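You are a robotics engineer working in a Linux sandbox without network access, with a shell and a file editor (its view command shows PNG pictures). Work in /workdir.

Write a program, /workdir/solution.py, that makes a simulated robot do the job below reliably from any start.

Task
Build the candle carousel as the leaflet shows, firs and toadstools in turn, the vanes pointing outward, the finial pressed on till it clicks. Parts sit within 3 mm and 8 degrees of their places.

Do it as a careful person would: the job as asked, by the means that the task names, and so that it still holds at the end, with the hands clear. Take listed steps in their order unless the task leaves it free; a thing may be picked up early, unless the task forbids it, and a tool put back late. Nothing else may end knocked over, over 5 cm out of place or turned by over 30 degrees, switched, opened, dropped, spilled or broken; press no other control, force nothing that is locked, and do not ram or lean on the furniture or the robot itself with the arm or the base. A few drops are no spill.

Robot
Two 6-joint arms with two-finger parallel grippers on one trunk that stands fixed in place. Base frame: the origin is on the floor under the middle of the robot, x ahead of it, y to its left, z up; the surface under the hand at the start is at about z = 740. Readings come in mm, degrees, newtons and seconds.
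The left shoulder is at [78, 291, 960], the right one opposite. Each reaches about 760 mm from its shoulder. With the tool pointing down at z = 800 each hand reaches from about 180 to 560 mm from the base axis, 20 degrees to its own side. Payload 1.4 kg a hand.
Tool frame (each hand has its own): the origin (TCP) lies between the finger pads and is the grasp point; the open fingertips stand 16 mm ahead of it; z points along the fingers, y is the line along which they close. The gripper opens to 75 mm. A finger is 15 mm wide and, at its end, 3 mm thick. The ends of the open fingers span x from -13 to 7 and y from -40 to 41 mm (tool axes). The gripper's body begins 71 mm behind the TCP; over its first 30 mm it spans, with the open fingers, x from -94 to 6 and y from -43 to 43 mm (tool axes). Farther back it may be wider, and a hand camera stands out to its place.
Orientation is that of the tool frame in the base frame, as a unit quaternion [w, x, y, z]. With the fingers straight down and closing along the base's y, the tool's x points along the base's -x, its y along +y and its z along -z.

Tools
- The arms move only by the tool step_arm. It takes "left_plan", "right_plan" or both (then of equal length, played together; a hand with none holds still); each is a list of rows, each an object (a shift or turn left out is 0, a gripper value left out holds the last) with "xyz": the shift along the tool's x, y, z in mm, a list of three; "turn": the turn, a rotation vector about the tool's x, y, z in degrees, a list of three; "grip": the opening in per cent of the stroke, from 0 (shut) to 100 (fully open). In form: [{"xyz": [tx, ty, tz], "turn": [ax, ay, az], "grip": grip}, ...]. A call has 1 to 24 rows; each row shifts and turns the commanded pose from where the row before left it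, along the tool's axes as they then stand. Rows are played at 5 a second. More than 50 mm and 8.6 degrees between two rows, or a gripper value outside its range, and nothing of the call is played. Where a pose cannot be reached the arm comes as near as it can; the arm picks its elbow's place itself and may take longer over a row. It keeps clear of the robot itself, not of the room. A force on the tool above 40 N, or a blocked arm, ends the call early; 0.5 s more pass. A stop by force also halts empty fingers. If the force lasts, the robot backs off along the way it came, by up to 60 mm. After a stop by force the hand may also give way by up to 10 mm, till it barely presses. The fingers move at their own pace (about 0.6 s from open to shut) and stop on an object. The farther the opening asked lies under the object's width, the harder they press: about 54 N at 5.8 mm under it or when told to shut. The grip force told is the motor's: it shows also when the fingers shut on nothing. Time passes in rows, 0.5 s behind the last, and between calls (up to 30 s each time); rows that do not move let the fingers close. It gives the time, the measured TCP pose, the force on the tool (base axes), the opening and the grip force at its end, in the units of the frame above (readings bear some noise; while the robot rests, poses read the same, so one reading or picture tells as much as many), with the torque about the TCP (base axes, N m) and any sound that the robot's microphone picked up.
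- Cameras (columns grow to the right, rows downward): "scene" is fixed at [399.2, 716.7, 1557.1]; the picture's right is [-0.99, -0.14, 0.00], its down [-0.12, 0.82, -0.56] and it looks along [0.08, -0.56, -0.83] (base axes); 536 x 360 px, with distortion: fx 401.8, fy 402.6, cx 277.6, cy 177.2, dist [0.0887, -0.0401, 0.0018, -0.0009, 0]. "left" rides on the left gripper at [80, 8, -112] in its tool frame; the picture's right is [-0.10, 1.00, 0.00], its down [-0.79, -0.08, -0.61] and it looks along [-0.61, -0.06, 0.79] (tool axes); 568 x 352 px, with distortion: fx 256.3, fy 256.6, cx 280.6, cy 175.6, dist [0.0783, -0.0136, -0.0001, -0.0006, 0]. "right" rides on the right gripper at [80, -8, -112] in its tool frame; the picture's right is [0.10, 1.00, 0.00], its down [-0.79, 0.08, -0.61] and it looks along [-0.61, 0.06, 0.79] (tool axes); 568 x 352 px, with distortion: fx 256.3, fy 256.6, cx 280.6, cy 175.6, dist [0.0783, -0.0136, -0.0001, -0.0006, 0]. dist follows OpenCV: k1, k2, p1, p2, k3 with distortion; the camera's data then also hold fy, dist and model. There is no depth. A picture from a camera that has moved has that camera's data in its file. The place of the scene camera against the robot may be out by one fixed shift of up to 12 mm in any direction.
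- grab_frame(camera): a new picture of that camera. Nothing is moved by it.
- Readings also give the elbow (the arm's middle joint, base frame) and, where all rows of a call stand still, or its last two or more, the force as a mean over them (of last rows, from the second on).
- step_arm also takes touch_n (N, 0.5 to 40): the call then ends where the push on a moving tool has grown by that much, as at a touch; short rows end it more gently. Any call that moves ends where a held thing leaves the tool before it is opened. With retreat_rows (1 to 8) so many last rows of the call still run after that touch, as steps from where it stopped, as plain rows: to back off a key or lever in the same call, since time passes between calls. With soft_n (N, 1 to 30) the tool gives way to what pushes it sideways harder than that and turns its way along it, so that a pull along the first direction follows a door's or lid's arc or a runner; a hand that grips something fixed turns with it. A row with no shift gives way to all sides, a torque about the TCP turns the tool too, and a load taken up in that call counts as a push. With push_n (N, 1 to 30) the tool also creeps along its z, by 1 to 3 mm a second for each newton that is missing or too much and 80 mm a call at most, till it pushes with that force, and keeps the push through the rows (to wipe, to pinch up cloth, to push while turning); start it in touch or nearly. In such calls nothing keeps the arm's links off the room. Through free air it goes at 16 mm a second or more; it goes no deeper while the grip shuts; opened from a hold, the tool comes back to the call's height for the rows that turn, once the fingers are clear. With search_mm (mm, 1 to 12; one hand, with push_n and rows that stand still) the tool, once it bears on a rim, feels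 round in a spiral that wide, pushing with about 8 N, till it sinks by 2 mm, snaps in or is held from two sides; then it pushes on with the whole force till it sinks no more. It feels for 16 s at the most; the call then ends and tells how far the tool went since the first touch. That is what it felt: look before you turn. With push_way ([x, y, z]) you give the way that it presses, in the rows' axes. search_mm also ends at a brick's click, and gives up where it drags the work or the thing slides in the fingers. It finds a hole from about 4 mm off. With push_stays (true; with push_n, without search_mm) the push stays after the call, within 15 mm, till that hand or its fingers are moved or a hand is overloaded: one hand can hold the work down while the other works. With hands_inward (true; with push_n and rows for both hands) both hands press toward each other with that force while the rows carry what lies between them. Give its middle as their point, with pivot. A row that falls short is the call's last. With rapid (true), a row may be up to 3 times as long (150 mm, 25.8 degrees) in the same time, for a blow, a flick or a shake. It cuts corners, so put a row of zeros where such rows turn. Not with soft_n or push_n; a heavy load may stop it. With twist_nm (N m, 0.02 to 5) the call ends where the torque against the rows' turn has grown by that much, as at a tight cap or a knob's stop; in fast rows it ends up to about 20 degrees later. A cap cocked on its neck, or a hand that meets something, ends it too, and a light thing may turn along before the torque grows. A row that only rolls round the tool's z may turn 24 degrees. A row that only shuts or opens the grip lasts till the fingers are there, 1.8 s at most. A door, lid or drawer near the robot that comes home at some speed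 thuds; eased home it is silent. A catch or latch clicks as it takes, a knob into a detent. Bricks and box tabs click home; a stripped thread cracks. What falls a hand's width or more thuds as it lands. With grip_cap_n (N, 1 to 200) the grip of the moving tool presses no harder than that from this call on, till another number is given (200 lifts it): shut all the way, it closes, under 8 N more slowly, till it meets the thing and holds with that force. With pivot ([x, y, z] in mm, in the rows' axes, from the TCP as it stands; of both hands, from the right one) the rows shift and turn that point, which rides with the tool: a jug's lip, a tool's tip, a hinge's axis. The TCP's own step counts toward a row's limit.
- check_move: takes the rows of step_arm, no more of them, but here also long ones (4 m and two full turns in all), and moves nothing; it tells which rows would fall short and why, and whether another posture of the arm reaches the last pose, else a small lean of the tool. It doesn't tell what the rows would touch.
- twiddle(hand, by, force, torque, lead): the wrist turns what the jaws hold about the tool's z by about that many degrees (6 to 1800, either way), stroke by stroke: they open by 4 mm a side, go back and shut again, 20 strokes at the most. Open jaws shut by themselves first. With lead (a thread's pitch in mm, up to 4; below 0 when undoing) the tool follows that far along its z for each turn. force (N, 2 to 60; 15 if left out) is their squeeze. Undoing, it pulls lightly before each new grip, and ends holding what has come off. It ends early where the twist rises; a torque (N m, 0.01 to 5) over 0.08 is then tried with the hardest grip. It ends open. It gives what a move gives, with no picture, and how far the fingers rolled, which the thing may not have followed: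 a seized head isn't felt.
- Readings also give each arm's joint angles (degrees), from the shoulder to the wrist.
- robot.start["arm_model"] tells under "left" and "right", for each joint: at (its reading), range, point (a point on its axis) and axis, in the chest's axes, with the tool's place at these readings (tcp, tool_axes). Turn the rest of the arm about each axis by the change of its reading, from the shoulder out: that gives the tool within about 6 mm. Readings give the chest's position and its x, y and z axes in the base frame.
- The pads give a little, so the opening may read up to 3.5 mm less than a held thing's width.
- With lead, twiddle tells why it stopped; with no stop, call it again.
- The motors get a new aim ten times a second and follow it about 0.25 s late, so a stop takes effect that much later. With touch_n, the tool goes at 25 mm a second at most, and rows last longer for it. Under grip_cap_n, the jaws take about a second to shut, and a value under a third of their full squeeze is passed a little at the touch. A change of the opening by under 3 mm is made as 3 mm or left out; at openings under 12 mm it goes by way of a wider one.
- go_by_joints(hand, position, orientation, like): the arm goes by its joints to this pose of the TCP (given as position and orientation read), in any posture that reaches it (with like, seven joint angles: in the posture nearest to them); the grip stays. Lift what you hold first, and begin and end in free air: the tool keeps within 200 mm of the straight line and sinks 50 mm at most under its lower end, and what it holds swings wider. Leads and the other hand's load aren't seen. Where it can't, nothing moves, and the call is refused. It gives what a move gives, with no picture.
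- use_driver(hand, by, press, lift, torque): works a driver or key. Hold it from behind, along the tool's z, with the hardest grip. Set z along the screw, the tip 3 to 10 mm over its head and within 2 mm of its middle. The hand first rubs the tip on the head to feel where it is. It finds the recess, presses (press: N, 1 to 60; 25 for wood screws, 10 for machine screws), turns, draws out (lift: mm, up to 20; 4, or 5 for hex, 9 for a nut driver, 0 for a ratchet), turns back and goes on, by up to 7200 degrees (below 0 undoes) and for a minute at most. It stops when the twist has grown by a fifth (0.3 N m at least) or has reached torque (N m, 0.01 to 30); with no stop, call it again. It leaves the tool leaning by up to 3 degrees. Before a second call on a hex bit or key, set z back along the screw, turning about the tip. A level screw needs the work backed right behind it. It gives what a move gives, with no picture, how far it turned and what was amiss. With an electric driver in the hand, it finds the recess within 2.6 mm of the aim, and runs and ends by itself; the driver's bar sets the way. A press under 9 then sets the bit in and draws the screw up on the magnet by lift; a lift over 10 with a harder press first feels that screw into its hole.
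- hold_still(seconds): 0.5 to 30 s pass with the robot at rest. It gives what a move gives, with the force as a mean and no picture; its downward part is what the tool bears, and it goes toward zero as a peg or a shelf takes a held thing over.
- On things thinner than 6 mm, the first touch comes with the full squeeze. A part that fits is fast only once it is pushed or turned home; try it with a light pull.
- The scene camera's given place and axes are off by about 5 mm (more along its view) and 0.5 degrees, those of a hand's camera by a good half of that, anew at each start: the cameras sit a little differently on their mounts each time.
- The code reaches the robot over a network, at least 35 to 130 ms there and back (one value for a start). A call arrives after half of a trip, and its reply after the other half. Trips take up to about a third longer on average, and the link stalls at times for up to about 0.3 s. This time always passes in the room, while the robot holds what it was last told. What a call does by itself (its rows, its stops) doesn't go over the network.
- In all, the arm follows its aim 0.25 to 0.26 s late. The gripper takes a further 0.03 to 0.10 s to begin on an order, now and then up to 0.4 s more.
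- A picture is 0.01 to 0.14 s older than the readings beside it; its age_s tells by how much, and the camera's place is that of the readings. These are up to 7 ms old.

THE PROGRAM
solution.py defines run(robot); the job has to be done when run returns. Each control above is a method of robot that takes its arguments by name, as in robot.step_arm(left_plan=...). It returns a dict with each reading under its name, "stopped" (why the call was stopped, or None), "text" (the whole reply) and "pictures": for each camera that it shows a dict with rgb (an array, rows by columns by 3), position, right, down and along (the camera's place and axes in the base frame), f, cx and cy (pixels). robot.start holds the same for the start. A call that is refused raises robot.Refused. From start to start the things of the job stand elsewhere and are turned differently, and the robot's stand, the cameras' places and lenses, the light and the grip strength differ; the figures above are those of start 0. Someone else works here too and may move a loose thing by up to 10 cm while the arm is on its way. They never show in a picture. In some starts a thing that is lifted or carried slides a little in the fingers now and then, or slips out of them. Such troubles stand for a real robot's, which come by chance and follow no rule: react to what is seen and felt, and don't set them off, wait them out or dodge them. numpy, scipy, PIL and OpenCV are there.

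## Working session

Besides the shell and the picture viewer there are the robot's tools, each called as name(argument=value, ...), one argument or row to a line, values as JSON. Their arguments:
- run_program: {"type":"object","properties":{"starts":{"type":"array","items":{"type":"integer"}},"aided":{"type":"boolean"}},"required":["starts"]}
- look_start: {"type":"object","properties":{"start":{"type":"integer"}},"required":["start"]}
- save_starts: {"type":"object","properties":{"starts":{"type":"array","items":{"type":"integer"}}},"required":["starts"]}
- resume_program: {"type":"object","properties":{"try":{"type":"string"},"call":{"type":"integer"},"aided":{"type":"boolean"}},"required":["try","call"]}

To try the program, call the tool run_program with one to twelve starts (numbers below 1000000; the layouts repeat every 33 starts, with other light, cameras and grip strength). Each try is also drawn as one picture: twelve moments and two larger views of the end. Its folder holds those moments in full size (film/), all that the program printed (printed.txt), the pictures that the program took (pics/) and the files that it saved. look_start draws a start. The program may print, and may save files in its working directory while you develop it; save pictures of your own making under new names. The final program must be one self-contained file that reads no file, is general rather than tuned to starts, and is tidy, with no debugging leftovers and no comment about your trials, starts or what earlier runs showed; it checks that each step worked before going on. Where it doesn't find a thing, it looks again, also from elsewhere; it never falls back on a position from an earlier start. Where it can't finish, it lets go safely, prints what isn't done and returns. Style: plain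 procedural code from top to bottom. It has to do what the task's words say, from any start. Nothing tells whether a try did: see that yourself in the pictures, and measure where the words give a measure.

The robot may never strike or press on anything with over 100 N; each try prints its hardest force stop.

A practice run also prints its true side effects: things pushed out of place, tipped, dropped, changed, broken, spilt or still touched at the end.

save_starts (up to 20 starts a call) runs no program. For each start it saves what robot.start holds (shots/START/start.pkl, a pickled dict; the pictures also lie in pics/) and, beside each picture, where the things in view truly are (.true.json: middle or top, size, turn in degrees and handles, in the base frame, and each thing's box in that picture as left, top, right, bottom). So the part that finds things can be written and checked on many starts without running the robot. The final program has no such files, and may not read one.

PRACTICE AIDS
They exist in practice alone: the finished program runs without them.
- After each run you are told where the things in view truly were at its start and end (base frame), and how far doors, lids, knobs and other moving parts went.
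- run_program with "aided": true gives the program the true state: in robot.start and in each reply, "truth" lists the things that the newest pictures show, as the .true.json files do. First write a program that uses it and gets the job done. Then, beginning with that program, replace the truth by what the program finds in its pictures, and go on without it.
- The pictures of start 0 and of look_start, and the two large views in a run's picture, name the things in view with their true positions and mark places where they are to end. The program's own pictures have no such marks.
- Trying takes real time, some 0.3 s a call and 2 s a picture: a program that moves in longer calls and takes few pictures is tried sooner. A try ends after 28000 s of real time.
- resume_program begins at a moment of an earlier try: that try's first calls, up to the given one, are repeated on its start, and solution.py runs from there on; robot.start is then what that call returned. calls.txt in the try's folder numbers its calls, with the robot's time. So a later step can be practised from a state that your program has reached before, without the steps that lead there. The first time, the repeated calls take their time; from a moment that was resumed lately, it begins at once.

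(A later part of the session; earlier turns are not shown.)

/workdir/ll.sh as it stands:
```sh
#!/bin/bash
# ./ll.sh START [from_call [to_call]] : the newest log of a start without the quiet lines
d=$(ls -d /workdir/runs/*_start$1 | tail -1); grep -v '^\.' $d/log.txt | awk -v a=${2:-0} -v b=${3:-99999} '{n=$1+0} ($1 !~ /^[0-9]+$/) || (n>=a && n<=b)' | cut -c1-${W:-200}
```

```bash
cd /workdir; W=170 ./ll.sh 194 | grep -E " left (hub|vane|beam|finial|pillar)|pushed|clicked| turn " | tail -24 | cut -c1-150; W=170 ./ll.sh 194 | grep -E "hole|fetch finial|deliver finial" | cut -c1-130;  W=170 ./ll.sh 181 | grep -E " hole|fetch finial|deliver finial|SETB" | cut -c1-110
```

```text
 466 pushed 3 [0.6 -0. -0.2 0.4 -0. 0.1] [0.1 -0.5 3.1] False [23. 61. -40. 52. 0. 0.]
 504 pushed 3 [0.3 -0.5 -0.1 -0.9 0.5 0. ] [-1.7 1.2 1.6] False [-21. 60. -30. 38. -46. 61.]
 543 pushed 3 [0.7 0.7 -0.4 0.3 -0. 0.2] [-1.6 -1.8 1.7] False [39. 43. -3. 24. 2. -3.]
 585 pushed 3 [0.7 -1.1 -0.2 -0.6 -0.3 0. ] [-3. 2.3 3.9] False [-46. 51. -18. 28. -2. 6.]
 681 pushed 3 [1. 1.7 0.4 -0.1 0.1 0.2] [1.8 0. 0.7] False [23. 45. -15. 38. 47. -60.]
 686 left beam 0.85 378 [1.1 0.7 -0. 0. 0. 0.3] []
 727 pushed 3 [1.9 -2. -0.9 -0.6 -0.6 -0.1] [-0.1 0.1 0.9] False [-38. 36. -14. 29. -1. 5.]
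 732 left hub 0.74 537 [0.5 0.6 -0.2 -0.1 -0. -0.2] []
 770 pushed 3 [0.3 -0.2 -0.3 -0.9 -0.2 -0.6] [0.4 -0.8 0.2] False [25. 32. -7. 41. 3. -95.]
 775 left vane 0.61 309 [0.2 0.4 0.3 0.8 -2.5 0. ] [([1.86, -0.7 , 137.59, 2.98, -1.97, 120.92])]
 812 pushed 3 [0.3 0.2 -0.2 -0.2 0. -0.1] [0.2 -0.5 0.9] False [35. 36. -16. 61. -20. -29.]
 817 left vane 0.66 327 [0.1 -0.1 0.6 -1.8 -1.6 0.2] [([1.91, -2.09, 137.42, 1.72, -4.07, 121.08])]
 852 pushed 3 [-0.5 0.3 0.7 0.5 0.9 0.7] [0. 0.1 -0.2] False [33. 38. -24. 58. -9. 28.]
 857 left vane 0.66 361 [0. -0.2 0.7 -2.6 1. 0.1] [([0.78, -0.95, 137.85, -0.97, -3.53, 120.49])]
 903 pushed 3 [0.1 -0. 0. 0.3 0.1 1.4] [-0.4 1. 0.6] False [20. 49. -33. 39. 13. 32.]
 908 left vane 0.63 341 [-0.2 0.5 0.4 2.9 -1.1 0.1] [([0.58, -3.37, 136.51, 4.02, -2.34, 120.4 ])]
 991 pushed 3 [0.6 0.4 0.4 2.4 -1.9 1.7] [0.4 -0.1 0.5] False [-31. 25. 29. -26. -16. 93.]
 996 left vane 0.64 366 [-0.3 0. 0.3 2.2 1.8 0.5] [([1.36, -0.03, 138.11, 2.39, 1.02, 128.49])]
 1212 pushed 3 [0.4 0.3 0.2 1.3 0.1 1. ] [-0.5 0.5 1. ] False [-54. 28. 25. -22. 48. 52.]
 1217 left vane 0.65 258 [0.1 -0.2 0.3 -0.5 3.2 0.9] [([0.57, 0.29, 137.81, -1.57, 0.66, 130.79])]
 1294 pushed 6 [-0.4 0.4 1.8 0.4 0.8 -0. ] [-2.3 1.6 -1.5] False [-40. 40. -28. 46. 10. -13.]
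 1297 pushed 12 [-0.2 0.6 1.9 0.2 -0.6 0.1] [-2.4 1.8 -1.6] False [-40. 40. -28. 46. 10. -13.]
 1298 clicked 16
 1303 left finial 0.79 80 [0.2 0. 0.2 -0. 0.2 -0.1] [([-1.4 , 1.81, 138.56, -4.7 , 0.31, 128.06])]
 1222 hole 2.16 151.0 33.0 29.0
 1222 fetch finial right 3 34.0 147 at[-5.44 -2.05 1.46] w24 tilt144 [6. -445. 1.] 148 34
 1236 hole 2.08 5.0 59.0 29.0
 1236 deliver finial right inf inf (35, 'at[0.87 4.92 18.26] w24 tilt30')
 1262 hole 1.52 87.0 30.0 143.0
 1266 hole 2.26 5.0 4.0 82.0
 1266 deliver finial left 1.7 1.7 None
 1172 SETBACK the left hand does not get round the vane
 1205 SETBACK the left hand does not get round the vane
 1461 hole 1.47 120.0 52.0 60.0
 1464 hole 1.33 130.0 63.0 50.0
 1466 hole 1.39 169.0 54.0 11.0
 1468 hole 1.6 119.0 40.0 61.0
 1470 hole 1.51 139.0 71.0 41.0
 1470 fetch finial right 8 8.0 126 at[-2.96 -1.71 19. ] w24 tilt20 [-223. -272. 3.] 0 14
 1490 hole 1.28 151.0 57.0 29.0
 1495 hole 1.67 56.0 53.0 105.0
 1495 hole 1.63 129.0 25.0 136.0
 1501 hole 1.85 133.0 69.0 16.0
 1501 deliver finial right inf inf (51, 'at[-2.85 5.07 17.74] w24 tilt36')
 1532 hole 1.57 88.0 24.0 100.0
 1537 hole 1.48 43.0 49.0 38.0
 1537 hole 1.57 85.0 25.0 15.0
 1543 hole 1.42 66.0 41.0 45.0
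 1543 hole 1.43 127.0 54.0 82.0
 1549 hole 1.51 116.0 74.0 29.0
 1549 hole 1.56 161.0 55.0 71.0
 1555 hole 1.5 155.0 54.0 40.0
 1555 hole 1.28 83.0 30.0 115.0
 1560 hole 1.31 82.0 64.0 93.0
 1560 hole 1.29 68.0 55.0 118.0
 1566 hole 1.43 97.0 40.0 30.0
 1566 hole 1.65 83.0 29.0 140.0
 1572 SETBACK it is not to be seen how the finial sits in the hand
 1582 hole 2.3 149.0 39.0 31.0
 1582 fetch finial left 3 36.0 146 at[0.26 -4.69 0.77] w24 tilt152 [-181. 323. 11.] 148 34
 1596 hole 2.02 6.0 55.0 29.0
 1596 deliver finial left inf inf (38, 'at[-4.92 4.13 17.26] w24 tilt40')
 1622 hole 1.52 160.0 55.0 85.0
 1626 hole 2.34 2.0 3.0 79.0
 1626 deliver finial right 1.4 1.4 None
```

```bash
cd /workdir; W=170 ./ll.sh 172 | grep -E "SETBACK|fetch|turn |deliver|survey| lay " | awk '$1>760' | cut -c1-150 | head -24
```

```text
 779 fetch vane right 2 36.0 42 at[-3.42 0. 31.9 ] w11.6 tilt20 [-58. -428. -3.] 30 34
 793 deliver vane right inf inf (36, 'at[30. 7.24 23.56] w2.0 tilt65')
 822 deliver vane left 2.1 2.1 None
 846 fetch vane right 8 34.0 296 at[60.26 -11.58 14.7 ] w2.0 tilt115 [69. -318. 10.] 73 14
 868 deliver vane right inf inf (34, 'at[1.74 0. 32.35] w11.6 tilt10')
 892 deliver vane left 5.8 5.8 None
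 916 fetch vane left 6 37.0 364 at[62.45 -11.05 14.95] w2.0 tilt114 [-134. -348. 10.] 73 22
 939 deliver vane left inf inf (37, 'at[34. 6.27 23.1 ] w2.0 tilt68')
 972 deliver vane right 3.3 3.3 None
 1012 SETBACK the right hand cannot reach its goal
 1032 deliver vane right inf inf (56, 'at[68.93 -1.7 23.77] w36.0 tilt63')
 1060 deliver vane left 4.7 4.7 None
 1065 SETBACK the vane has slid, or its seat has turned away
 1066 deliver vane left inf 26.8 None
 1066 SETBACK there is no way to turn the hub
 1067 deliver vane left inf 26.8 None
 1067 SETBACK there is no way to turn the hub
 1068 deliver vane left inf 26.8 None
 1068 SETBACK there is no way to turn the hub
 1069 deliver vane left inf 26.8 None
 1069 SETBACK there is no way to turn the hub
 1070 deliver vane left inf 26.8 None
 1070 SETBACK there is no way to turn the hub
 1071 deliver vane left inf 26.9 None
```

```bash
cd /workdir; ls; wc -l src/*.py; cat solution.py; cat build.sh; cat harness.py
```

```text
__pycache__
ba.py
ba27.pkl
bg
build.sh
cal27.pkl
cal27.py
cams10.pkl
cams27.pkl
cams27b.pkl
ck16.pkl
crop.py
cs.py
dev.py
ds
ds.py
e.py
e1.py
e2.py
e3.py
e4.py
e5.py
ex.py
exp.py
geo.json
geo0.json
harness.py
holes.pkl
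kin.py
lg.py
lib.py
ll.sh
mk.py
mont.py
o1.txt
o2.txt
old
pics
pp.sh
runs
shots
sm.sh
solution.py
src
start0
sub.py
t.py
t10.py
t11.py
t12.py
t13.py
t2.py
t3.py
t4.py
t5.py
t6.py
t7.py
t8.py
t9.py
td.py
th.py
thv.py
tk.py
tp.py
tq.py
tr.py
tr2.py
tv.py
tv2.py
v
vane_views.pkl
vis.py
   233 src/a_base.py
   120 src/b_models.py
   184 src/c_vision.py
   107 src/d_arm.py
   332 src/e_move.py
   243 src/f_look.py
   364 src/g_find.py
   311 src/h_plan.py
   337 src/i_track.py
   424 src/j_steps.py
   154 src/k_run.py
  2809 total
import sys; sys.path.insert(0,'/workdir')
import harness
def run(robot): harness.main(robot)
#!/bin/bash
cat /workdir/src/[a-z]_*.py > /workdir/lib.py
"""Development harness: logs, debug pictures and checkpoints round lib.run."""
import sys,os,time,pickle,collections,traceback,re,resource,glob
os.environ['OMP_NUM_THREADS']=os.environ['OPENBLAS_NUM_THREADS']='1'
from dev import *
cv2.setNumThreads(1)
S=Bag(n=0,pic=0,t0=time.time(),views=collections.deque(maxlen=4),log=None,job=None,stop=None,texts=None)
def odd(r): return [l for l in r['text'].split('\n') if l.strip() and not l.startswith(('stops so far','time_s','left_','right_','chest','left joints','right joints'))]
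class Count:
    def __init__(s,robot): s.robot=robot; s.start=robot.start; s.Refused=robot.Refused
    def __getattr__(s,name):
        def call(**kw):
            S.n+=1; r=getattr(s.robot,name)(**kw)
            if name!='grab_frame':
                print(S.n,name,*[(k,len(v)) for k,v in kw.items() if 'plan' in k],r['time_s'],r['left_finger_gap'],r['right_finger_gap'],r['left_force'],r['right_force'],odd(r),file=S.texts,flush=True)
                if not r['stopped'] and odd(r): debug('text',odd(r))
            return r
        return call
def fmt(a):
    s=np.array2string(a,precision=1,suppress_small=True,separator=' ',max_line_width=300) if isinstance(a,np.ndarray) else str(a)
    return re.sub(r'\[ ','[',re.sub(r' +',' ',re.sub(r'np\.(float|int)\d+|array|np\.','',s)))
def debug(*a,quiet=False):
    print('.' if quiet else '',S.n,*map(fmt,a),file=S.log,flush=True)
    if a[0]=='SETBACK': dump(f'sb{S.n:04d}.pkl',views=[Bag(**{**vars(v),'image':None,'likeness':None,'ridges':None}) for v in S.views])
FIXED=dict(SHAPES,kit=KIT,stand=STAND,body=BODY,palm=PALM,f1=FINGERS[1],f2=FINGERS[-1]); IDS={id(v):k for k,v in FIXED.items()}
class Pick(pickle.Pickler):
    def persistent_id(s,o): return IDS.get(id(o))
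class Unpick(pickle.Unpickler):
    def persistent_load(s,k): return FIXED[k]
def dump(f,**more):
    job=S.job; r=job.robot; job.robot=None; Pick(open(f,'wb')).dump((job,S.n,more)); job.robot=r
def picture(tag,views,target,bodies,r=50):
    if not views: return
    ims=[crop(v,target,r,300,[S.job.kit,*bodies],scene(S.job)) for v in views]+[crop(v,target,r,300) for v in views]
    show(ims,len(ims),1,f'dbg{S.n:04d}_{tag}.png')
class Done(BaseException): pass
def checkpoint(job):
    S.job=job; dump(f'ck{S.n:04d}.pkl')
    debug('--',f'{time.time()-S.t0:.0f}s cpu{time.process_time():.0f} {resource.getrusage(0).ru_maxrss>>10}MB',sum(p.seat is not None for p in job.parts),'seated')
    if S.stop and S.stop(job): raise Done
def restore(f):
    job,n,more=Unpick(open(f,'rb')).load(); job.kit.shape=KIT; job.unsure=getattr(job,'unsure',False); job.setbacks=getattr(job,'setbacks',0); job.early_picks=getattr(job,'early_picks',0)
    for p in job.parts: p.shape=SHAPES[p.kind]; p.studied=getattr(p,'studied',False)
    for v in more.get('views',[]): v.image=cv2.GaussianBlur(v.rgb.astype(np.float32),(0,0),0.6); v.likeness=colour_maps(v); v.marks=getattr(v,'marks',[])
    return job,n,more
def hooks(log):
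    S.log=log; lib.DEBUG,lib.PICTURE,lib.CHECKPOINT,lib.odd,lib.describe=debug,picture,checkpoint,odd,describe
def main(robot,stop=None,resume=None,before=None):
    hooks(open('log.txt','w')); S.texts=open('texts.txt','w'); S.stop=stop; R=Count(robot); old=lib.look
    def look_(job,hand):
        v=old(job,hand); S.views.append(v); return v
    lib.look=look_
    try:
        if robot.start['time_s']>0:
            job,S.n,_=restore(resume); job.robot=R; S.job=job; record(job,robot.start) if 'left_position' in robot.start else None
            if before: before(job)
            lib.build(job); lib.finish(job)
        elif before:
            job=S.job=new_job(R); before(job); lib.build(job); lib.finish(job)
        else: lib.run(R)
    except Done: debug('stopped early')
    except Exception: debug('CRASH',traceback.format_exc()); dump('crash.pkl',views=[Bag(**{**vars(v),'image':None,'likeness':None,'ridges':None}) for v in S.views])
    debug('END',f'{time.time()-S.t0:.0f}s')
def pic_of(d,n):
    G=[int(l.split()[0]) for l in open(d+'/calls.txt') if 'grab_frame' in l]
    F=sorted([f for f in glob.glob(d+'/pics/*.json') if not os.path.basename(f).startswith('000') and 'true' not in f],key=lambda f:int(os.path.basename(f).split('_')[0]))
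    f=[F[G.index(n)-len(G)]]
    p=json.load(open(f[0])); p['rgb']=cv2.imread(f[0][:-4]+'png')[...,::-1].copy(); return f[0].split('_')[-1][:-5],p
def views_at(run,calls,ck=None):
    """The job of the last checkpoint before the calls, with the hands where the pictures of these calls were taken."""
    d=rundir(run); cks=sorted(glob.glob(d+'/ck*.pkl')); f=f'{d}/{ck}' if ck else [c for c in cks if int(c[-8:-4])<=calls[0]][-1]
    job,_,_=restore(f); S.job=job; gaps={}
    for l in open(d+'/texts.txt'):
        if int(l.split()[0])<calls[0]: gaps=re.findall(r'([\d.]+) ([\d.]+) \[',l)[0]
    pics=[pic_of(d,n) for n in calls]
    for name,p in pics:
        h=job.hands[name=='right']
        cam=frame(p['position'],Rotation.from_matrix(np.transpose([p['right'],p['down'],p['along']])).as_matrix())
        st=pickle.load(open('/workdir/shots/0/start.pkl','rb')); m=new_hand(st,name,h.side).mount
        h.q=h.aim=solve_joints(inv(h.foot)@cam@inv(m))
    for h,g in zip(job.hands,gaps):
        h.gap=float(g); h.tool=node(tool_pose(h))
        if h.held: h.held.parent=h.tool
    V=[]
    for name,p in pics:
        job.robot=Bag(grab_frame=lambda camera:dict(pictures={camera:p})); V.append(look(job,job.hands[name=='right']))
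    return job,V
```

```bash
cd /workdir; cat src/k_run.py
```

```text
# ---------------------------------------------------------------- the job

STEPS = [('turntable',), ('fir', 'toadstool'), ('pillar',), ('candle',), ('beam',), ('hub',), ('vane',), ('finial',)]
PATIENCE = 25
ASIDE = np.array([40.0, -25, 5, 75, 0, 0])


def still_due(job, kinds):
    return [kind for kind in kinds if len(seated(job, kind)) < COUNTS[kind]]


def turn_toward_robot(job, seats):
    """Turns a wheel so that one of its seats comes nearer to the robot. Returns whether there was need to."""
    degrees = min([(340 - np.degrees(np.arctan2(*world(seat)[1::-1, 3]))) % 360 - 180 for seat in seats], key=abs)
    if abs(degrees) > 15:
        turn_wheel(job, seats[0].parent, np.clip(degrees, -60, 60))
    return abs(degrees) > 15


def fetch(job, kinds):
    """Takes the part that is the easiest to set, or first turns its wheel if its seats are hard to get at.

    Vanes behind the bare base are moved before the building begins. Of the parts that are due, those on the carousel
    go first, and so do vanes close to it, before the fan hangs over them.
    """
    early = plan_early_pick(job) if job.early_picks < 4 and not seated(job, *SEATS) else None
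    if early:
        DEBUG('fetch early', early.hand.name, round(early.effort), describe(early), apply(early.part.T, early.part.shape.middle).round())  #DEV
        job.early_picks += 1
        take(job, early)
        return
    if 'finial' in kinds and not lying(job, 'finial')[0].studied:
        study_finial(job, lying(job, 'finial')[0])
    close = [part for part in lying(job, *kinds) if norm(world(part)[:2, 3]) < 90
             or part.kind == 'vane' and norm(apply(part.T, part.shape.middle)) < 205]
    close = [part for part in close if part.kind == close[0].kind]
    pick = close and plan_pick(job, close, next_seats(job, close[0].kind))
    if not pick or pick.onward == np.inf:
        picks = [plan_pick(job, lying(job, kind), next_seats(job, kind)) for kind in kinds if lying(job, kind)]
        pick = min(filter(None, picks), key=pick_cost, default=None)
    if pick is None:
        forget(job, RANDOM.choice(lying(job, *kinds)))
        raise Setback(f'there is no way to take a {kinds[0]}')
    DEBUG('fetch', pick.part.kind, pick.hand.name, round(pick.effort), np.round(pick.onward), pick.number, describe(pick), apply(pick.part.T, pick.part.shape.middle).round(), round(angle(pick.part.T[:3, 2], UP)), round(roomiest_gap(job, pick) - pick.width))  #DEV
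    on_wheel = pick.part.kind in ('fir', 'toadstool', 'vane')
    if not (on_wheel and pick.onward > TOO_DEAR and turn_toward_robot(job, free_seats(job, pick.part.kind))):
        take(job, pick)


def deliver(job, hand):
    """Sets the held part, or first passes it to the other hand, or lays it down to take it anew."""
    part = hand.held
    match = check_hold(job, hand, [look(job, hand)])
    if part.kind == 'finial':
        if not part.studied:
            find_hole(job, hand)
        match = float(part.hole_seen)
    elif match < (0.33 if part.studied else 0.5) or not part.studied and hand.gap < 4:
        match = study_hold(job, hand)
    if match < 0.36:
        lay_down(job, hand)
        raise Setback(f'it is not to be seen how the {part.kind} sits in the hand')
    seats = next_seats(job, part.kind)
    seating = plan_seating(job, hand, seats)
    turning = plan_turn(job, hand, seats) if seats[0].parent and seating.cost > TURN_COST + 8 else seating
    least = min(seating.cost, turning.cost, 3 * TOO_DEAR)
    swap = plan_swap(job, hand, seats, least) if least > SWAP_COST + 10 else None
    DEBUG('deliver', part.kind, hand.name, round(seating.cost, 1), round(turning.cost, 1), swap and (round(swap.cost), describe(swap)))  #DEV
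    if swap:
        hand_over(job, hand, swap)
    elif turning.cost < seating.cost:
        turn_wheel(job, seats[0].parent, np.clip(turning.degrees, -60, 60))
    elif seating.cost < np.inf:
        set_on(job, hand, seating)
        if part.kind in WHEELS:
            rest(job, other(job, hand))
            inspect_wheel(job, hand, part)
        job.unsure |= part.kind == 'finial'
    else:
        lay_down(job, hand)
        raise Setback(f'the {part.kind} cannot be set from this grasp')


def advance(job, kinds):
    """Does the next thing toward setting the parts of the kinds."""
    holders = [hand for hand in job.hands if hand.held]
    job.last_seen = job.last_seen if any(missing(job, kind) for kind in COUNTS) else None
    if job.unsure:
        review(job)
    elif holders and job.last_seen is None:
        due = holders[0].held.kind in kinds or holders[0].held.kind == 'vane' and seated(job, 'hub')
        (deliver if due else lay_down)(job, holders[0])
    elif not lying(job, *kinds) or job.last_seen is not None:
        thorough = job.last_seen is None
        search(job)
        for hand in job.hands:
            hand.meetings = meeting_tools(job, hand)
        if thorough and not lying(job, *kinds):
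            raise Setback(f'no {kinds[0]} is to be seen')
    else:
        fetch(job, kinds)


def build(job):
    """Works through the leaflet's steps until all are done, or until there is no more progress."""
    most = 0
    for _ in range(350):
        step = next((step for step in STEPS if still_due(job, step)), STEPS[-1])
        if len(seated(job, *SEATS)) > most:
            most, job.setbacks = len(seated(job, *SEATS)), 0
        if not (still_due(job, step) or job.unsure) or job.setbacks > PATIENCE:
            return
        CHECKPOINT(job)  #DEV
        reviewing = job.unsure
        try:
            advance(job, still_due(job, step))
        except (Setback, job.robot.Refused) as trouble:
            print('Setback:', trouble)
            DEBUG('SETBACK', trouble)  #DEV
            job.setbacks += 1
            for hand in job.hands:
                if norm(hand.aim - REST * (hand.side, 1, 1, 1, 1, 1)) > 1:
                    hand.shunned.append(hand.q)
                    job.unsure |= most > 0 and not reviewing and norm(tool_pose(hand)[:3, 3] - 90 * UP) < 150


def finish(job):
    """Lets go of what is held, takes the hands clear and tells what is left undone."""
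    for hand in job.hands:
        try:
            if hand.held:
                lay_down(job, hand)
            travel(job, hand, ASIDE * (hand.side, 1, 1, 1, 1, 1))
        except (Setback, job.robot.Refused) as trouble:
            print('Setback:', trouble)
    undone = {kind: COUNTS[kind] - len(seated(job, kind)) for kind in still_due(job, COUNTS)}
    if undone:
        print(f'Not done: these parts are not in their places: {undone}')
    else:
        print('The carousel is built.' if job.clicked else 'Not done: the finial is on, but was not heard to click.')


def run(robot):
    job = new_job(robot)
    for hand in job.hands:
        follow(job, hand, [REST * (hand.side, 1, 1, 1, 1, 1)])
    build(job)
    finish(job)


REVIEW = []  #DEV
DEBUG = FOUND = PICTURE = CHECKPOINT = odd = describe = lambda *a, **k: None  #DEV
```

```bash
cd /workdir; cat src/j_steps.py
```

```text
# ---------------------------------------------------------------- taking, passing and setting the parts

def reach_for(job, hand, part, grasp, measure):
    """Brings the open fingers round a part from just before it, and again while they end too far off.

    A first run ends short of the part, to learn how far the arm falls off its aim.
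    """
    aim_off, blocked = np.zeros(6), 0
    for short, gain in ((24, 0.8), (0, 0.9), (0, 0.7), (0, 0.6), (0, 0)):
        goal = world(part) @ grasp @ at(0, 0, -short)
        path = run_up(hand, goal, (short / 2 - 33) * goal[:3, 2], 3) + aim_off
        if not (follow(job, hand, path[:1], 12) and play(job, hand, path)):
            raise Setback(f'the {hand.name} hand was stopped on its way to the {part.kind}')
        measure()
        goal = world(part) @ grasp @ at(0, 0, -short)
        miss = apply(inv(goal), tool_pose(hand)[:3, 3])
        DEBUG('reach', miss, quiet=True)  #DEV
        blocked += not short and miss[2] < -6
        if not short and (abs(miss) < (1.6, 2.2, 1.8)).all() or blocked > 1:
            break
        held_back = 0 if short else min(miss[2] + 3, 0)
        aim_off += gain * np.nan_to_num(joints_for(hand, goal @ at(0, 0, held_back)) - hand.q)
    DEBUG('reached', part.kind, gain, miss)  #DEV
    if norm(miss) > 5:
        back_off(job, hand)
        raise Setback(f'the {hand.name} hand does not get round the {part.kind}')


def back_off(job, hand):
    for distance in (BACK_OFF, 30, 18):
        if glide(job, hand, tool_pose(hand) @ at(0, 0, -distance), 5):
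            return


def close_on(job, hand, part, grasp, width):
    """Shuts the fingers on a part, which then rides with the hand."""
    set_grip(job, hand, 0)
    pose = inv(tool_pose(hand)) @ world(part)
    part.T, part.parent = frame(-Y * apply(pose @ grasp, (0, 0, 0))) @ pose, hand.tool
    hand.held, hand.width, part.studied = part, width, False


def open_and_leave(job, hand, width):
    """Opens the fingers a little and draws them back."""
    set_grip(job, hand, width + RELEASE)
    back_off(job, hand)


def draw_up(job, hand, height):
    """Lifts the held part, with a tremble that frees a peg from its hole. Lets go of one that stays stuck."""
    part, start = hand.held, tool_pose(hand)
    for tremble in (2.5, 4, 4):
        for share, slack in ((1, 4), (0.8, 4), (0.65, 4), (1, 30)):
            rise = share * height + start[2, 3] - tool_pose(hand)[2, 3]
            if glide(job, hand, at(0, 0, rise) @ tool_pose(hand), 2.5, tremble, slack):
                break
        view = look(job, hand)
        DEBUG('lift', height, tool_pose(hand)[:3, 3] - start[:3, 3], hand.force, quiet=tool_pose(hand)[2, 3] - start[2, 3] > height - 8)  #DEV
        if tool_pose(hand)[2, 3] - start[2, 3] > max(0.6 * height, height - 14):
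            return view
        play(job, hand, [hand.q])
    forget(job, part)
    open_and_leave(job, hand, hand.width + 3)
    raise Setback(f'the {part.kind} does not come up')


def roomiest_gap(job, pick):
    """The opening that keeps the fingers the farthest from all things on their way in, with nothing else between them."""
    tool, around = world(pick.part) @ pick.T, surroundings(job, pick.hand, partner=())
    others = apply(inv(tool), surroundings(job, pick.hand, [pick.part], partner=())[0].tree.data)
    widest = 2 * abs(others[between_pads(others, 0), 1]).min(initial=37.5)

    def merit(gap):
        points, needs = gripper_points(gap)
        points = apply(tool @ frame(np.outer((0, 12, 24, 36), -UP)), points)
        return 4 * room(around, points, needs, 4).min() + around[0].tree.query(points[:, needs < 5])[0].min() - gap / 50

    return max(np.minimum(pick.width + OPENING + np.arange(0, 21, 4), max(widest, pick.width + OPENING)), key=merit)


def take(job, pick):
    hand, part = pick.hand, pick.part

    def measure(doubt=0.5, widths=(3, 1.5)):
        view = look(job, hand)
        lines = fit_together(job, [view], [], [loose(part, spread(doubt, 2 * doubt), part.shape.middle)], widths)
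        return view, agreement(lines)

    rest(job, other(job, hand))
    set_grip(job, hand, roomiest_gap(job, pick))
    travel(job, hand, joints_for(hand, world(part) @ pick.T @ at(0, 0, -BACK_OFF)))
    before = part.T  #DEV
    view, (match, count) = measure(1.2, (7, 5, 3, 1.5))
    DEBUG('before', part.kind, round(match, 2), count, view.found, offset(before, part.T, part.shape.middle))  #DEV
    if match < 0.33 and count > 15:
        PICTURE('gone', [view], apply(part.T, part.shape.middle), [part])  #DEV
        forget(job, part)
    notice_moves(job, view)
    if part not in job.parts:
        raise Setback(f'the {part.kind} is not where it was')
    reach_for(job, hand, part, pick.T, measure)
    close_on(job, hand, part, pick.T, pick.width)
    excess = hand.gap + SQUEEZE - pick.width
    if hand.gap < EMPTY or excess > 3.5 or excess < -1.6 and pick.number is not None:
        DEBUG('gap', hand.gap, pick.width)  #DEV
        forget(job, part)
        open_and_leave(job, hand, max(pick.width, hand.gap) + 3)
        raise Setback(f'the fingers did not close well on the {part.kind}')
    middle = apply(world(part), part.shape.middle)
    view = draw_up(job, hand, 178 - middle[2] if part.kind in ('beam', 'hub') and norm(middle[:2]) < 12 else 35)
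    check_hold(job, hand, [view])
    PICTURE('took', [view], apply(world(part), part.shape.middle), [part], 90)  #DEV


def fingers_apart(giver, tool, width):
    """How far a hand's fingers are from those of another that is shut to a width at a tool pose."""
    ours, theirs = (np.concatenate([apply(pose, FINGERS[side].skin + side * gap / 2 * Y) for side in (-1, 1)])
                    for pose, gap in ((world(giver.tool), giver.gap), (tool, width)))
    return cKDTree(ours).query(theirs)[0].min()


def hand_over(job, giver, swap):
    taker, part = other(job, giver), giver.held
    planned = fingers_apart(giver, world(part) @ swap.T, swap.width)

    def measure():
        meet_views(job, giver, both_views(job))
        if fingers_apart(giver, world(part) @ swap.T, swap.width) < np.clip(planned - 3, 0.5, 2.5):
            back_off(job, taker)
            raise Setback(f'the {part.kind} has slid in the {giver.name} hand')

    part.studied = False
    rest(job, taker)
    set_grip(job, taker, swap.width + OPENING)
    travel(job, giver, joints_for(giver, swap.tool))
    travel(job, taker, joints_for(taker, world(part) @ swap.T @ at(0, 0, -BACK_OFF)))
    measure()
    reach_for(job, taker, part, swap.T, measure)
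    PICTURE('swap', both_views(job), apply(world(part), part.shape.middle), [part], 70)  #DEV
    set_grip(job, taker, 0)
    DEBUG('swap', round(fingers_apart(giver, world(taker.tool), swap.width), 1), swap.width, taker.gap)  #DEV
    if abs(taker.gap + SQUEEZE - swap.width) > 4 or taker.gap < EMPTY:
        open_and_leave(job, taker, max(swap.width, taker.gap) + 4)
        raise Setback(f'the {taker.name} hand did not get the {part.kind}')
    close_on(job, taker, part, swap.T, swap.width)
    giver.held = None
    open_and_leave(job, giver, giver.width + 3)
    meet_views(job, taker, both_views(job))
    rest(job, giver)
    taker.fix = np.eye(4)


def lay_down(job, hand):
    """Puts the held part on a free bit of the mat, well away from the carousel and as nearly at rest as the hand can."""
    rest(job, other(job, hand))
    part, around = hand.held, surroundings(job, hand)
    x, y, *attitude = RANDOM.uniform((-190, -380, -120, -15, -20), (90, 380, 120, 55, 20), (12000, 5)).T
    tools = frame(np.c_[x, y, 0 * x]) @ pointing(*attitude)
    tools[:, 2, 3] += 2 - ground_gap(part.shape, tools @ part.T)
    tools = tools[joint_room(joints_for(hand, tools)) > 4]
    middles, size = apply(tools @ part.T, part.shape.middle), min(part.shape.radius, 40)
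    crowding = np.maximum(0, size + 35 - around[0].tree.query(middles)[0])
    wishes = (3 * middles[:, 2] + 1.5 * crowding + 0.3 * np.maximum(0, 190 - norm(middles[:, :2]))
              + np.maximum(0, abs(middles[:, :2] + (80, 0)) - (95, 355)).sum(1))
    best = np.argsort(wishes)[:300]
    for lift in (0, 6, 15):
        lifted = at(0, 0, lift) @ tools[best]
        costs = wishes[best] + pose_costs(hand, lifted[:, None], np.full(len(best), hand.width + RELEASE), around,
                                          40, 0, load_points(hand))[:, 0]
        if np.isfinite(costs).any():
            DEBUG('lay', part.kind, lift, middles[best[costs.argmin()]], round(costs.min()), crowding[best[costs.argmin()]].round())  #DEV
            travel(job, hand, joints_for(hand, at(0, 0, 40) @ lifted[costs.argmin()]))
            look(job, hand)
            glide(job, hand, lifted[costs.argmin()], 4)
            forget(job, part)
            open_and_leave(job, hand, hand.width + 3)
            return
    raise Setback(f'there is no room to lay the {part.kind} down')


def height_over(goal, part):
    return world(part)[2, 3] - world(goal)[2, 3]


def observe(job, hand, goal, depth, guides, anew=False):
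    """Brings the other camera to watch a goal, and finds the held part and the guides in both cameras' views."""
    mouth = world(goal)[:3, 3] + (depth + 8) * UP
    view = watch(job, other(job, hand), mouth, height_over(goal, hand.held) + 3, anew)
    views = [look(job, hand), view]
    check_hold(job, hand, views)
    follow_wheels(job, views, guides)
    check_hold(job, hand, views, guides)
    PICTURE('over', views, mouth, [hand.held, *guides])  #DEV


def line_up(job, hand, goal, height, guides, tremble):
    """Brings the held part to a height right over its goal: it comes down again and again, aiming off by its last miss."""
    part = hand.held
    mouths = block((-68, 0, 68), 0, 0) if part.kind == 'beam' else np.zeros((1, 3))

    def wanted(rise):
        poses = world(goal) @ SYMMETRY[part.kind]
        return at(0, 0, rise) @ poses[norm(turn_vector(poses @ inv(world(part)))).argmin()] @ inv(part.T)

    path, blocked = run_up(hand, wanted(height + 3), 9 * UP, tremble), 0
    log = []  #DEV
    for gain in (1, 0.8, 0.5, 0.4, 0.35, 0.3, 0.3):
        if not (follow(job, hand, path[:1], 12) if norm(path[0] - hand.aim) > 4 else True) or not play(job, hand, path):
            raise Setback(f'the {part.kind} was stopped over its place')
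        check_hold(job, hand, both_views(job), guides, (0.7, 1))
        miss = apply(world(part), mouths) - apply(wanted(height) @ part.T, mouths)
        log.append(miss[len(miss) // 2].round(1))  #DEV
        aside, above = norm(miss[:, :2]).max(), miss[:, 2].mean()
        if aside < 0.8 and above < 2.5 or aside < 2.5 and above < -5.5:
            break
        blocked = blocked + 1 if above > 6 else 0
        if blocked > 1 and gain < 0.6:
            DEBUG('line_up', *log, hand.aim - hand.q, hand.force)  #DEV
            raise Setback(f'something is in the way of the {part.kind}')
        path += gain * np.nan_to_num(joints_for(hand, wanted(height)) - hand.q)
    DEBUG('line_up', *log)  #DEV


def enter(job, hand, goal, depth, guides, tremble=4.2, enough=1.8):
    """Gets the held part's peg into its hole, or its hole onto its peg, which it meets so far above its goal."""
    part = hand.held
    for anew in (False, True, False, True):
        line_up(job, hand, goal, depth + 2, guides, tremble)
        for push, rows, wiggle in ((height_over(goal, part) - depth + 5, 2, 0), (1, 4, 2.5), (3, 3, 1.5)):
            sink(job, hand, push, rows, wiggle)
            check_hold(job, hand, both_views(job), guides, (0.7, 1))
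            DEBUG('entry', offset(world(goal), world(part))[:3] - depth * UP, hand.force)  #DEV
            inside, aside = depth - height_over(goal, part), norm(offset(world(goal), world(part))[:2])
            if inside > enough + 1.5 * ramp(aside, 1.2, 2.2):
                return
            if wiggle and inside < 1.5:
                break
        glide(job, hand, at(0, 0, 10) @ tool_pose(hand))
        if anew:
            observe(job, hand, goal, depth, guides, anew)
        else:
            follow_wheels(job, both_views(job), guides)
    raise Setback(f'the {part.kind} does not go into its place')


def thread_beam(job, hand, pose, guides):
    """Lowers the beam over the spindle's tip to just above the pillars. Returns its goal on their pins."""
    turntable, pillars = seated(job, 'turntable')[0], seated(job, 'pillar')
    tip = node(frame(apply(turntable.T, 150 * UP) * (1, 1, 0)) @ pose)
    enter(job, hand, tip, SEATS['beam'].depth, guides, enough=3.5)
    goal = node(frame(np.mean([apply(pillar.T, 118 * UP) for pillar in pillars], 0) * (1, 1, 0)) @ pose)
    glide(job, hand, at(0, 0, 24) @ goal.T @ inv(hand.held.T), 4)
    return goal


def push_home(job, hand, goal, depth, guides):
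    """Pushes the held part down, ever harder, until the pictures show it home or the finial has clicked."""
    part = hand.held
    sink(job, hand, height_over(goal, part) + 2, 8, 1.8)
    easy = hand.aim
    for force in PUSHES[part.kind]:
        press(job, hand, easy, force)
        if part.kind == 'finial' and job.clicked:
            DEBUG('clicked', force)  #DEV
            return
        check_hold(job, hand, both_views(job), guides, (0.7, 1))
        DEBUG('pushed', force, offset(world(goal), world(part)), hand.force, job.clicked, hand.q.round())  #DEV
        height, aside = height_over(goal, part), norm(offset(world(goal), world(part))[:2])
        if part.kind != 'finial' and height < 1.3 and aside < 8:
            return
        if aside > 8 or aside > 3 and height > depth / 2:
            break
    if aside > 8 or height > 3.5 or part.kind == 'finial':
        raise Setback(f'the {part.kind} does not go home')


def is_home(part):
    """Whether a seated part is on its seat."""
    pose = inv(part.seat.T) @ part.T
    turned = norm(turn_vector(pose)) if part.kind in ('vane', 'beam') else angle(pose[:3, 2], UP)
    return norm(apply(pose, SEATS[part.kind].depth * UP / 2) - SEATS[part.kind].depth * UP / 2) < 2.5 and turned < 7.5


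def unseat(job, part):
    for rider in riders(job, part):
        forget(job, rider)
    part.T, part.parent, part.seat, part.steady = world(part), None, None, False


def sitting_match(job, part, views):
    """Fits a part, from its seat on, to the views. Returns how well it then matches them."""
    guides, part.T = [part.parent] if part.parent else [], part.seat.T.copy()
    follow_wheels(job, views, [part, *guides])
    others = [body for body in with_riders(job, guides) if body is not part]
    match, count = agreement(fit_together(job, views, others, [loose(part, spread(1.5, 3))], (5, 3, 2, 1.2)), part)
    DEBUG('left', part.kind, round(match, 2), count, offset(part.seat.T, part.T), [offset(np.eye(4), g.T) for g in guides])  #DEV
    PICTURE('left', views[:2], apply(world(part), SEATS[part.kind].depth * UP), [part, *guides])  #DEV
    return match if count > 15 else SEEN


def examine(job, part):
    """Checks that a part which was let go sits on its seat, in doubt from other sides too. If not, it counts as loose."""
    match = sitting_match(job, part, both_views(job))
    if part.kind == 'finial' and job.clicked:
        return
    if match < SEEN or not is_home(part):
        match = sitting_match(job, part, look_round(job, world(part)[:3, 3]))
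    if match < SEEN - 0.06:
        forget(job, part)
        raise Setback(f'the {part.kind} is not on its seat')
    if not is_home(part):
        unseat(job, part)
        raise Setback(f'the {part.kind} does not sit right')
    part.steady = part.kind in ('pillar', 'candle', 'beam')


def set_on(job, hand, seating):
    """Sets the held part on a seat, with the other hand's camera watching, and lets go of it."""
    part, seat = hand.held, seating.seat
    guides = seated(job, *GUIDES.get(part.kind, []))
    set_world(seat, seating.T)
    rest(job, other(job, hand))
    above = joints_for(hand, frame(np.outer(seat.depth + np.array([22, 18, 14]), UP)) @ seating.T @ inv(part.T))
    travel(job, hand, above[np.minimum(joint_room(above), 0).argmax()])
    observe(job, hand, seat, seat.depth, guides)
    if plan_seating(job, hand, [seat], 1.8).cost == np.inf or norm(offset(seating.T, world(seat))[:3]) > 12:
        raise Setback(f'the {part.kind} has slid, or its seat has turned away')
    goal, depth = seat, seat.depth
    job.clicked &= part.kind != 'finial'
    try:
        if part.kind == 'beam':
            goal, depth = thread_beam(job, hand, seating.T, guides), 12.1
        elif part.kind == 'hub':
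            goal = node(frame(apply(guides[0].T, 150 * UP) * (1, 1, 0)) @ seating.T)
        enter(job, hand, goal, depth, guides, 3 if part.kind == 'beam' else 4.2)
        push_home(job, hand, goal, depth, guides)
    except Setback:
        job.unsure, part.studied = True, False
        if hand.held and height_over(seat, part) < seat.depth + 8:
            draw_up(job, hand, seat.depth + 18 - height_over(seat, part))
        raise
    play(job, hand, [hand.q])
    hand.held, part.T, part.parent, part.seat = None, seat.T.copy(), seat.parent, seat
    open_and_leave(job, hand, hand.width)
    examine(job, part)


def presence(job, part, views):
    """How well a seated part matches the better ones of some views, and how many samples say so."""
    pose = part.T
    lines = fit([(view, part) for view in views], [swaying(part)], scene(job))[0]
    part.T = pose
    return agreement(sorted(lines, key=lambda line: line.match.mean())[len(lines) // 3:])


def review(job):
    """Looks at the carousel from all sides, and gives up the parts that are plainly no longer on it."""
    job.unsure, hands = False, [hand for hand in job.hands if not hand.held]
    views = [view for hand in hands for view in look_round(job, 150 * UP, hand)]
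    if len(views) < 2:
        return
    follow_wheels(job, views[::len(hands)], seated(job, *WHEELS))
    for part in seated(job, *SEATS):
        match, count = presence(job, part, views) if part in job.parts else (1, np.inf)
        REVIEW.append(f'{part.kind[:3]} {match:.2f}/{count}')  #DEV
        if match < SEEN or count < 25:
            match, count = presence(job, part, views + [view for hand in hands for view in look_at_part(job, hand, part)])
            REVIEW.append(f'>> {match:.2f}/{count}')  #DEV
        if match < 0.3 and count > 20:
            forget(job, part)
    DEBUG('review', len(views), *[REVIEW.pop(0) for _ in REVIEW[:]])  #DEV
    PICTURE('review', views[::len(hands)], 100 * UP, seated(job, *SEATS), 120)  #DEV
    find_seated(job, views)


def turn_wheel(job, wheel, degrees):
    """Turns the turntable or the hub by its axle."""
    grasps, strokes = AXLES[wheel.kind], []
    path = wheel.T @ spin(np.linspace(0, degrees, 5))
    for hand in [hand for hand in job.hands if not hand.held]:
        tools = path[:, None, None] @ ROUND @ grasps.T[:, None]
        q = joints_for(hand, tools)
        usable = (joint_room(q).min(0) > 3) & (abs(np.diff(q, axis=0)).max((0, 3)) < 40)
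        tools[0][~usable] = np.nan
        costs = pose_costs(hand, tools[0], grasps.width + OPENING, surroundings(job, hand, [wheel], partner=()), 0)
        fixed = surroundings(job, hand, with_riders(job, [wheel]), partner=())
        for k, j in zip(*np.nonzero(np.isfinite(costs))):
            leaving = joints_for(hand, tools[-1, k, j] @ at(0, 0, -BACK_OFF))
            if joint_room(leaving) > 0:
                spare = room_at(hand, fixed, np.r_[q[1:, k, j], [leaving]], grasps.width[k] + OPENING, None, 3)
                cost = costs[k, j] + grasps.cost[k] + tightness(spare.min()) + strain(hand, q[-1, k, j])
                strokes.append(Bag(cost=cost, hand=hand, T=ROUND[j] @ grasps.T[k], width=grasps.width[k]))
    stroke = min(strokes, key=lambda stroke: stroke.cost, default=None)
    if stroke is None or stroke.cost == np.inf:
        raise Setback(f'there is no way to turn the {wheel.kind}')
    hand, axle = stroke.hand, node(frame(wheel.T[:3, 3]) @ tilt(wheel.T[:3, 2], UP) @ frame(R=wheel.T[:3, :3]), kind=wheel.kind)
    DEBUG('turn', wheel.kind, degrees, hand.name, round(stroke.cost), stroke.T[:3, 3], angle(stroke.T[:3, 2], -UP))  #DEV
    rest(job, other(job, hand))
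    set_grip(job, hand, stroke.width + OPENING)
    travel(job, hand, joints_for(hand, axle.T @ stroke.T @ at(0, 0, -BACK_OFF)))
    look(job, hand)
    reach_for(job, hand, axle, stroke.T, lambda: look(job, hand))
    set_grip(job, hand, 0)
    grip = inv(axle.T) @ tool_pose(hand)
    rows = joints_for(hand, axle.T @ spin(np.linspace(0, degrees, int(abs(degrees) / 3) + 2)[1:]) @ grip)
    play(job, hand, shaken(rows, 1, 1) + hand.aim - hand.q)
    wheel.T = wheel.T @ spin(turn_vector(inv(axle.T) @ tool_pose(hand) @ inv(grip))[2])
    play(job, hand, [hand.q])
    open_and_leave(job, hand, stroke.width + 3)
    inspect_wheel(job, hand, wheel)


def inspect_wheel(job, hand, wheel):
    """Finds how a wheel stands, from above."""
    target = apply(wheel.T, MARKS[wheel.kind].point)
    poses = view_poses(hand, target, 220, 300)
    cost = angle(poses.ways, -UP) + 0.2 * poses.distance + 20 * poses.across
    view = go_and_look(job, hand, poses, cost, target + ring(30, 6, 8), with_riders(job, [wheel]))
    if view is not None:
        find_spin(job, [view], wheel)
        fit_together(job, [view], with_riders(job, [wheel]))
        PICTURE('wheel', [view], target, with_riders(job, [wheel]), 90)  #DEV
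```

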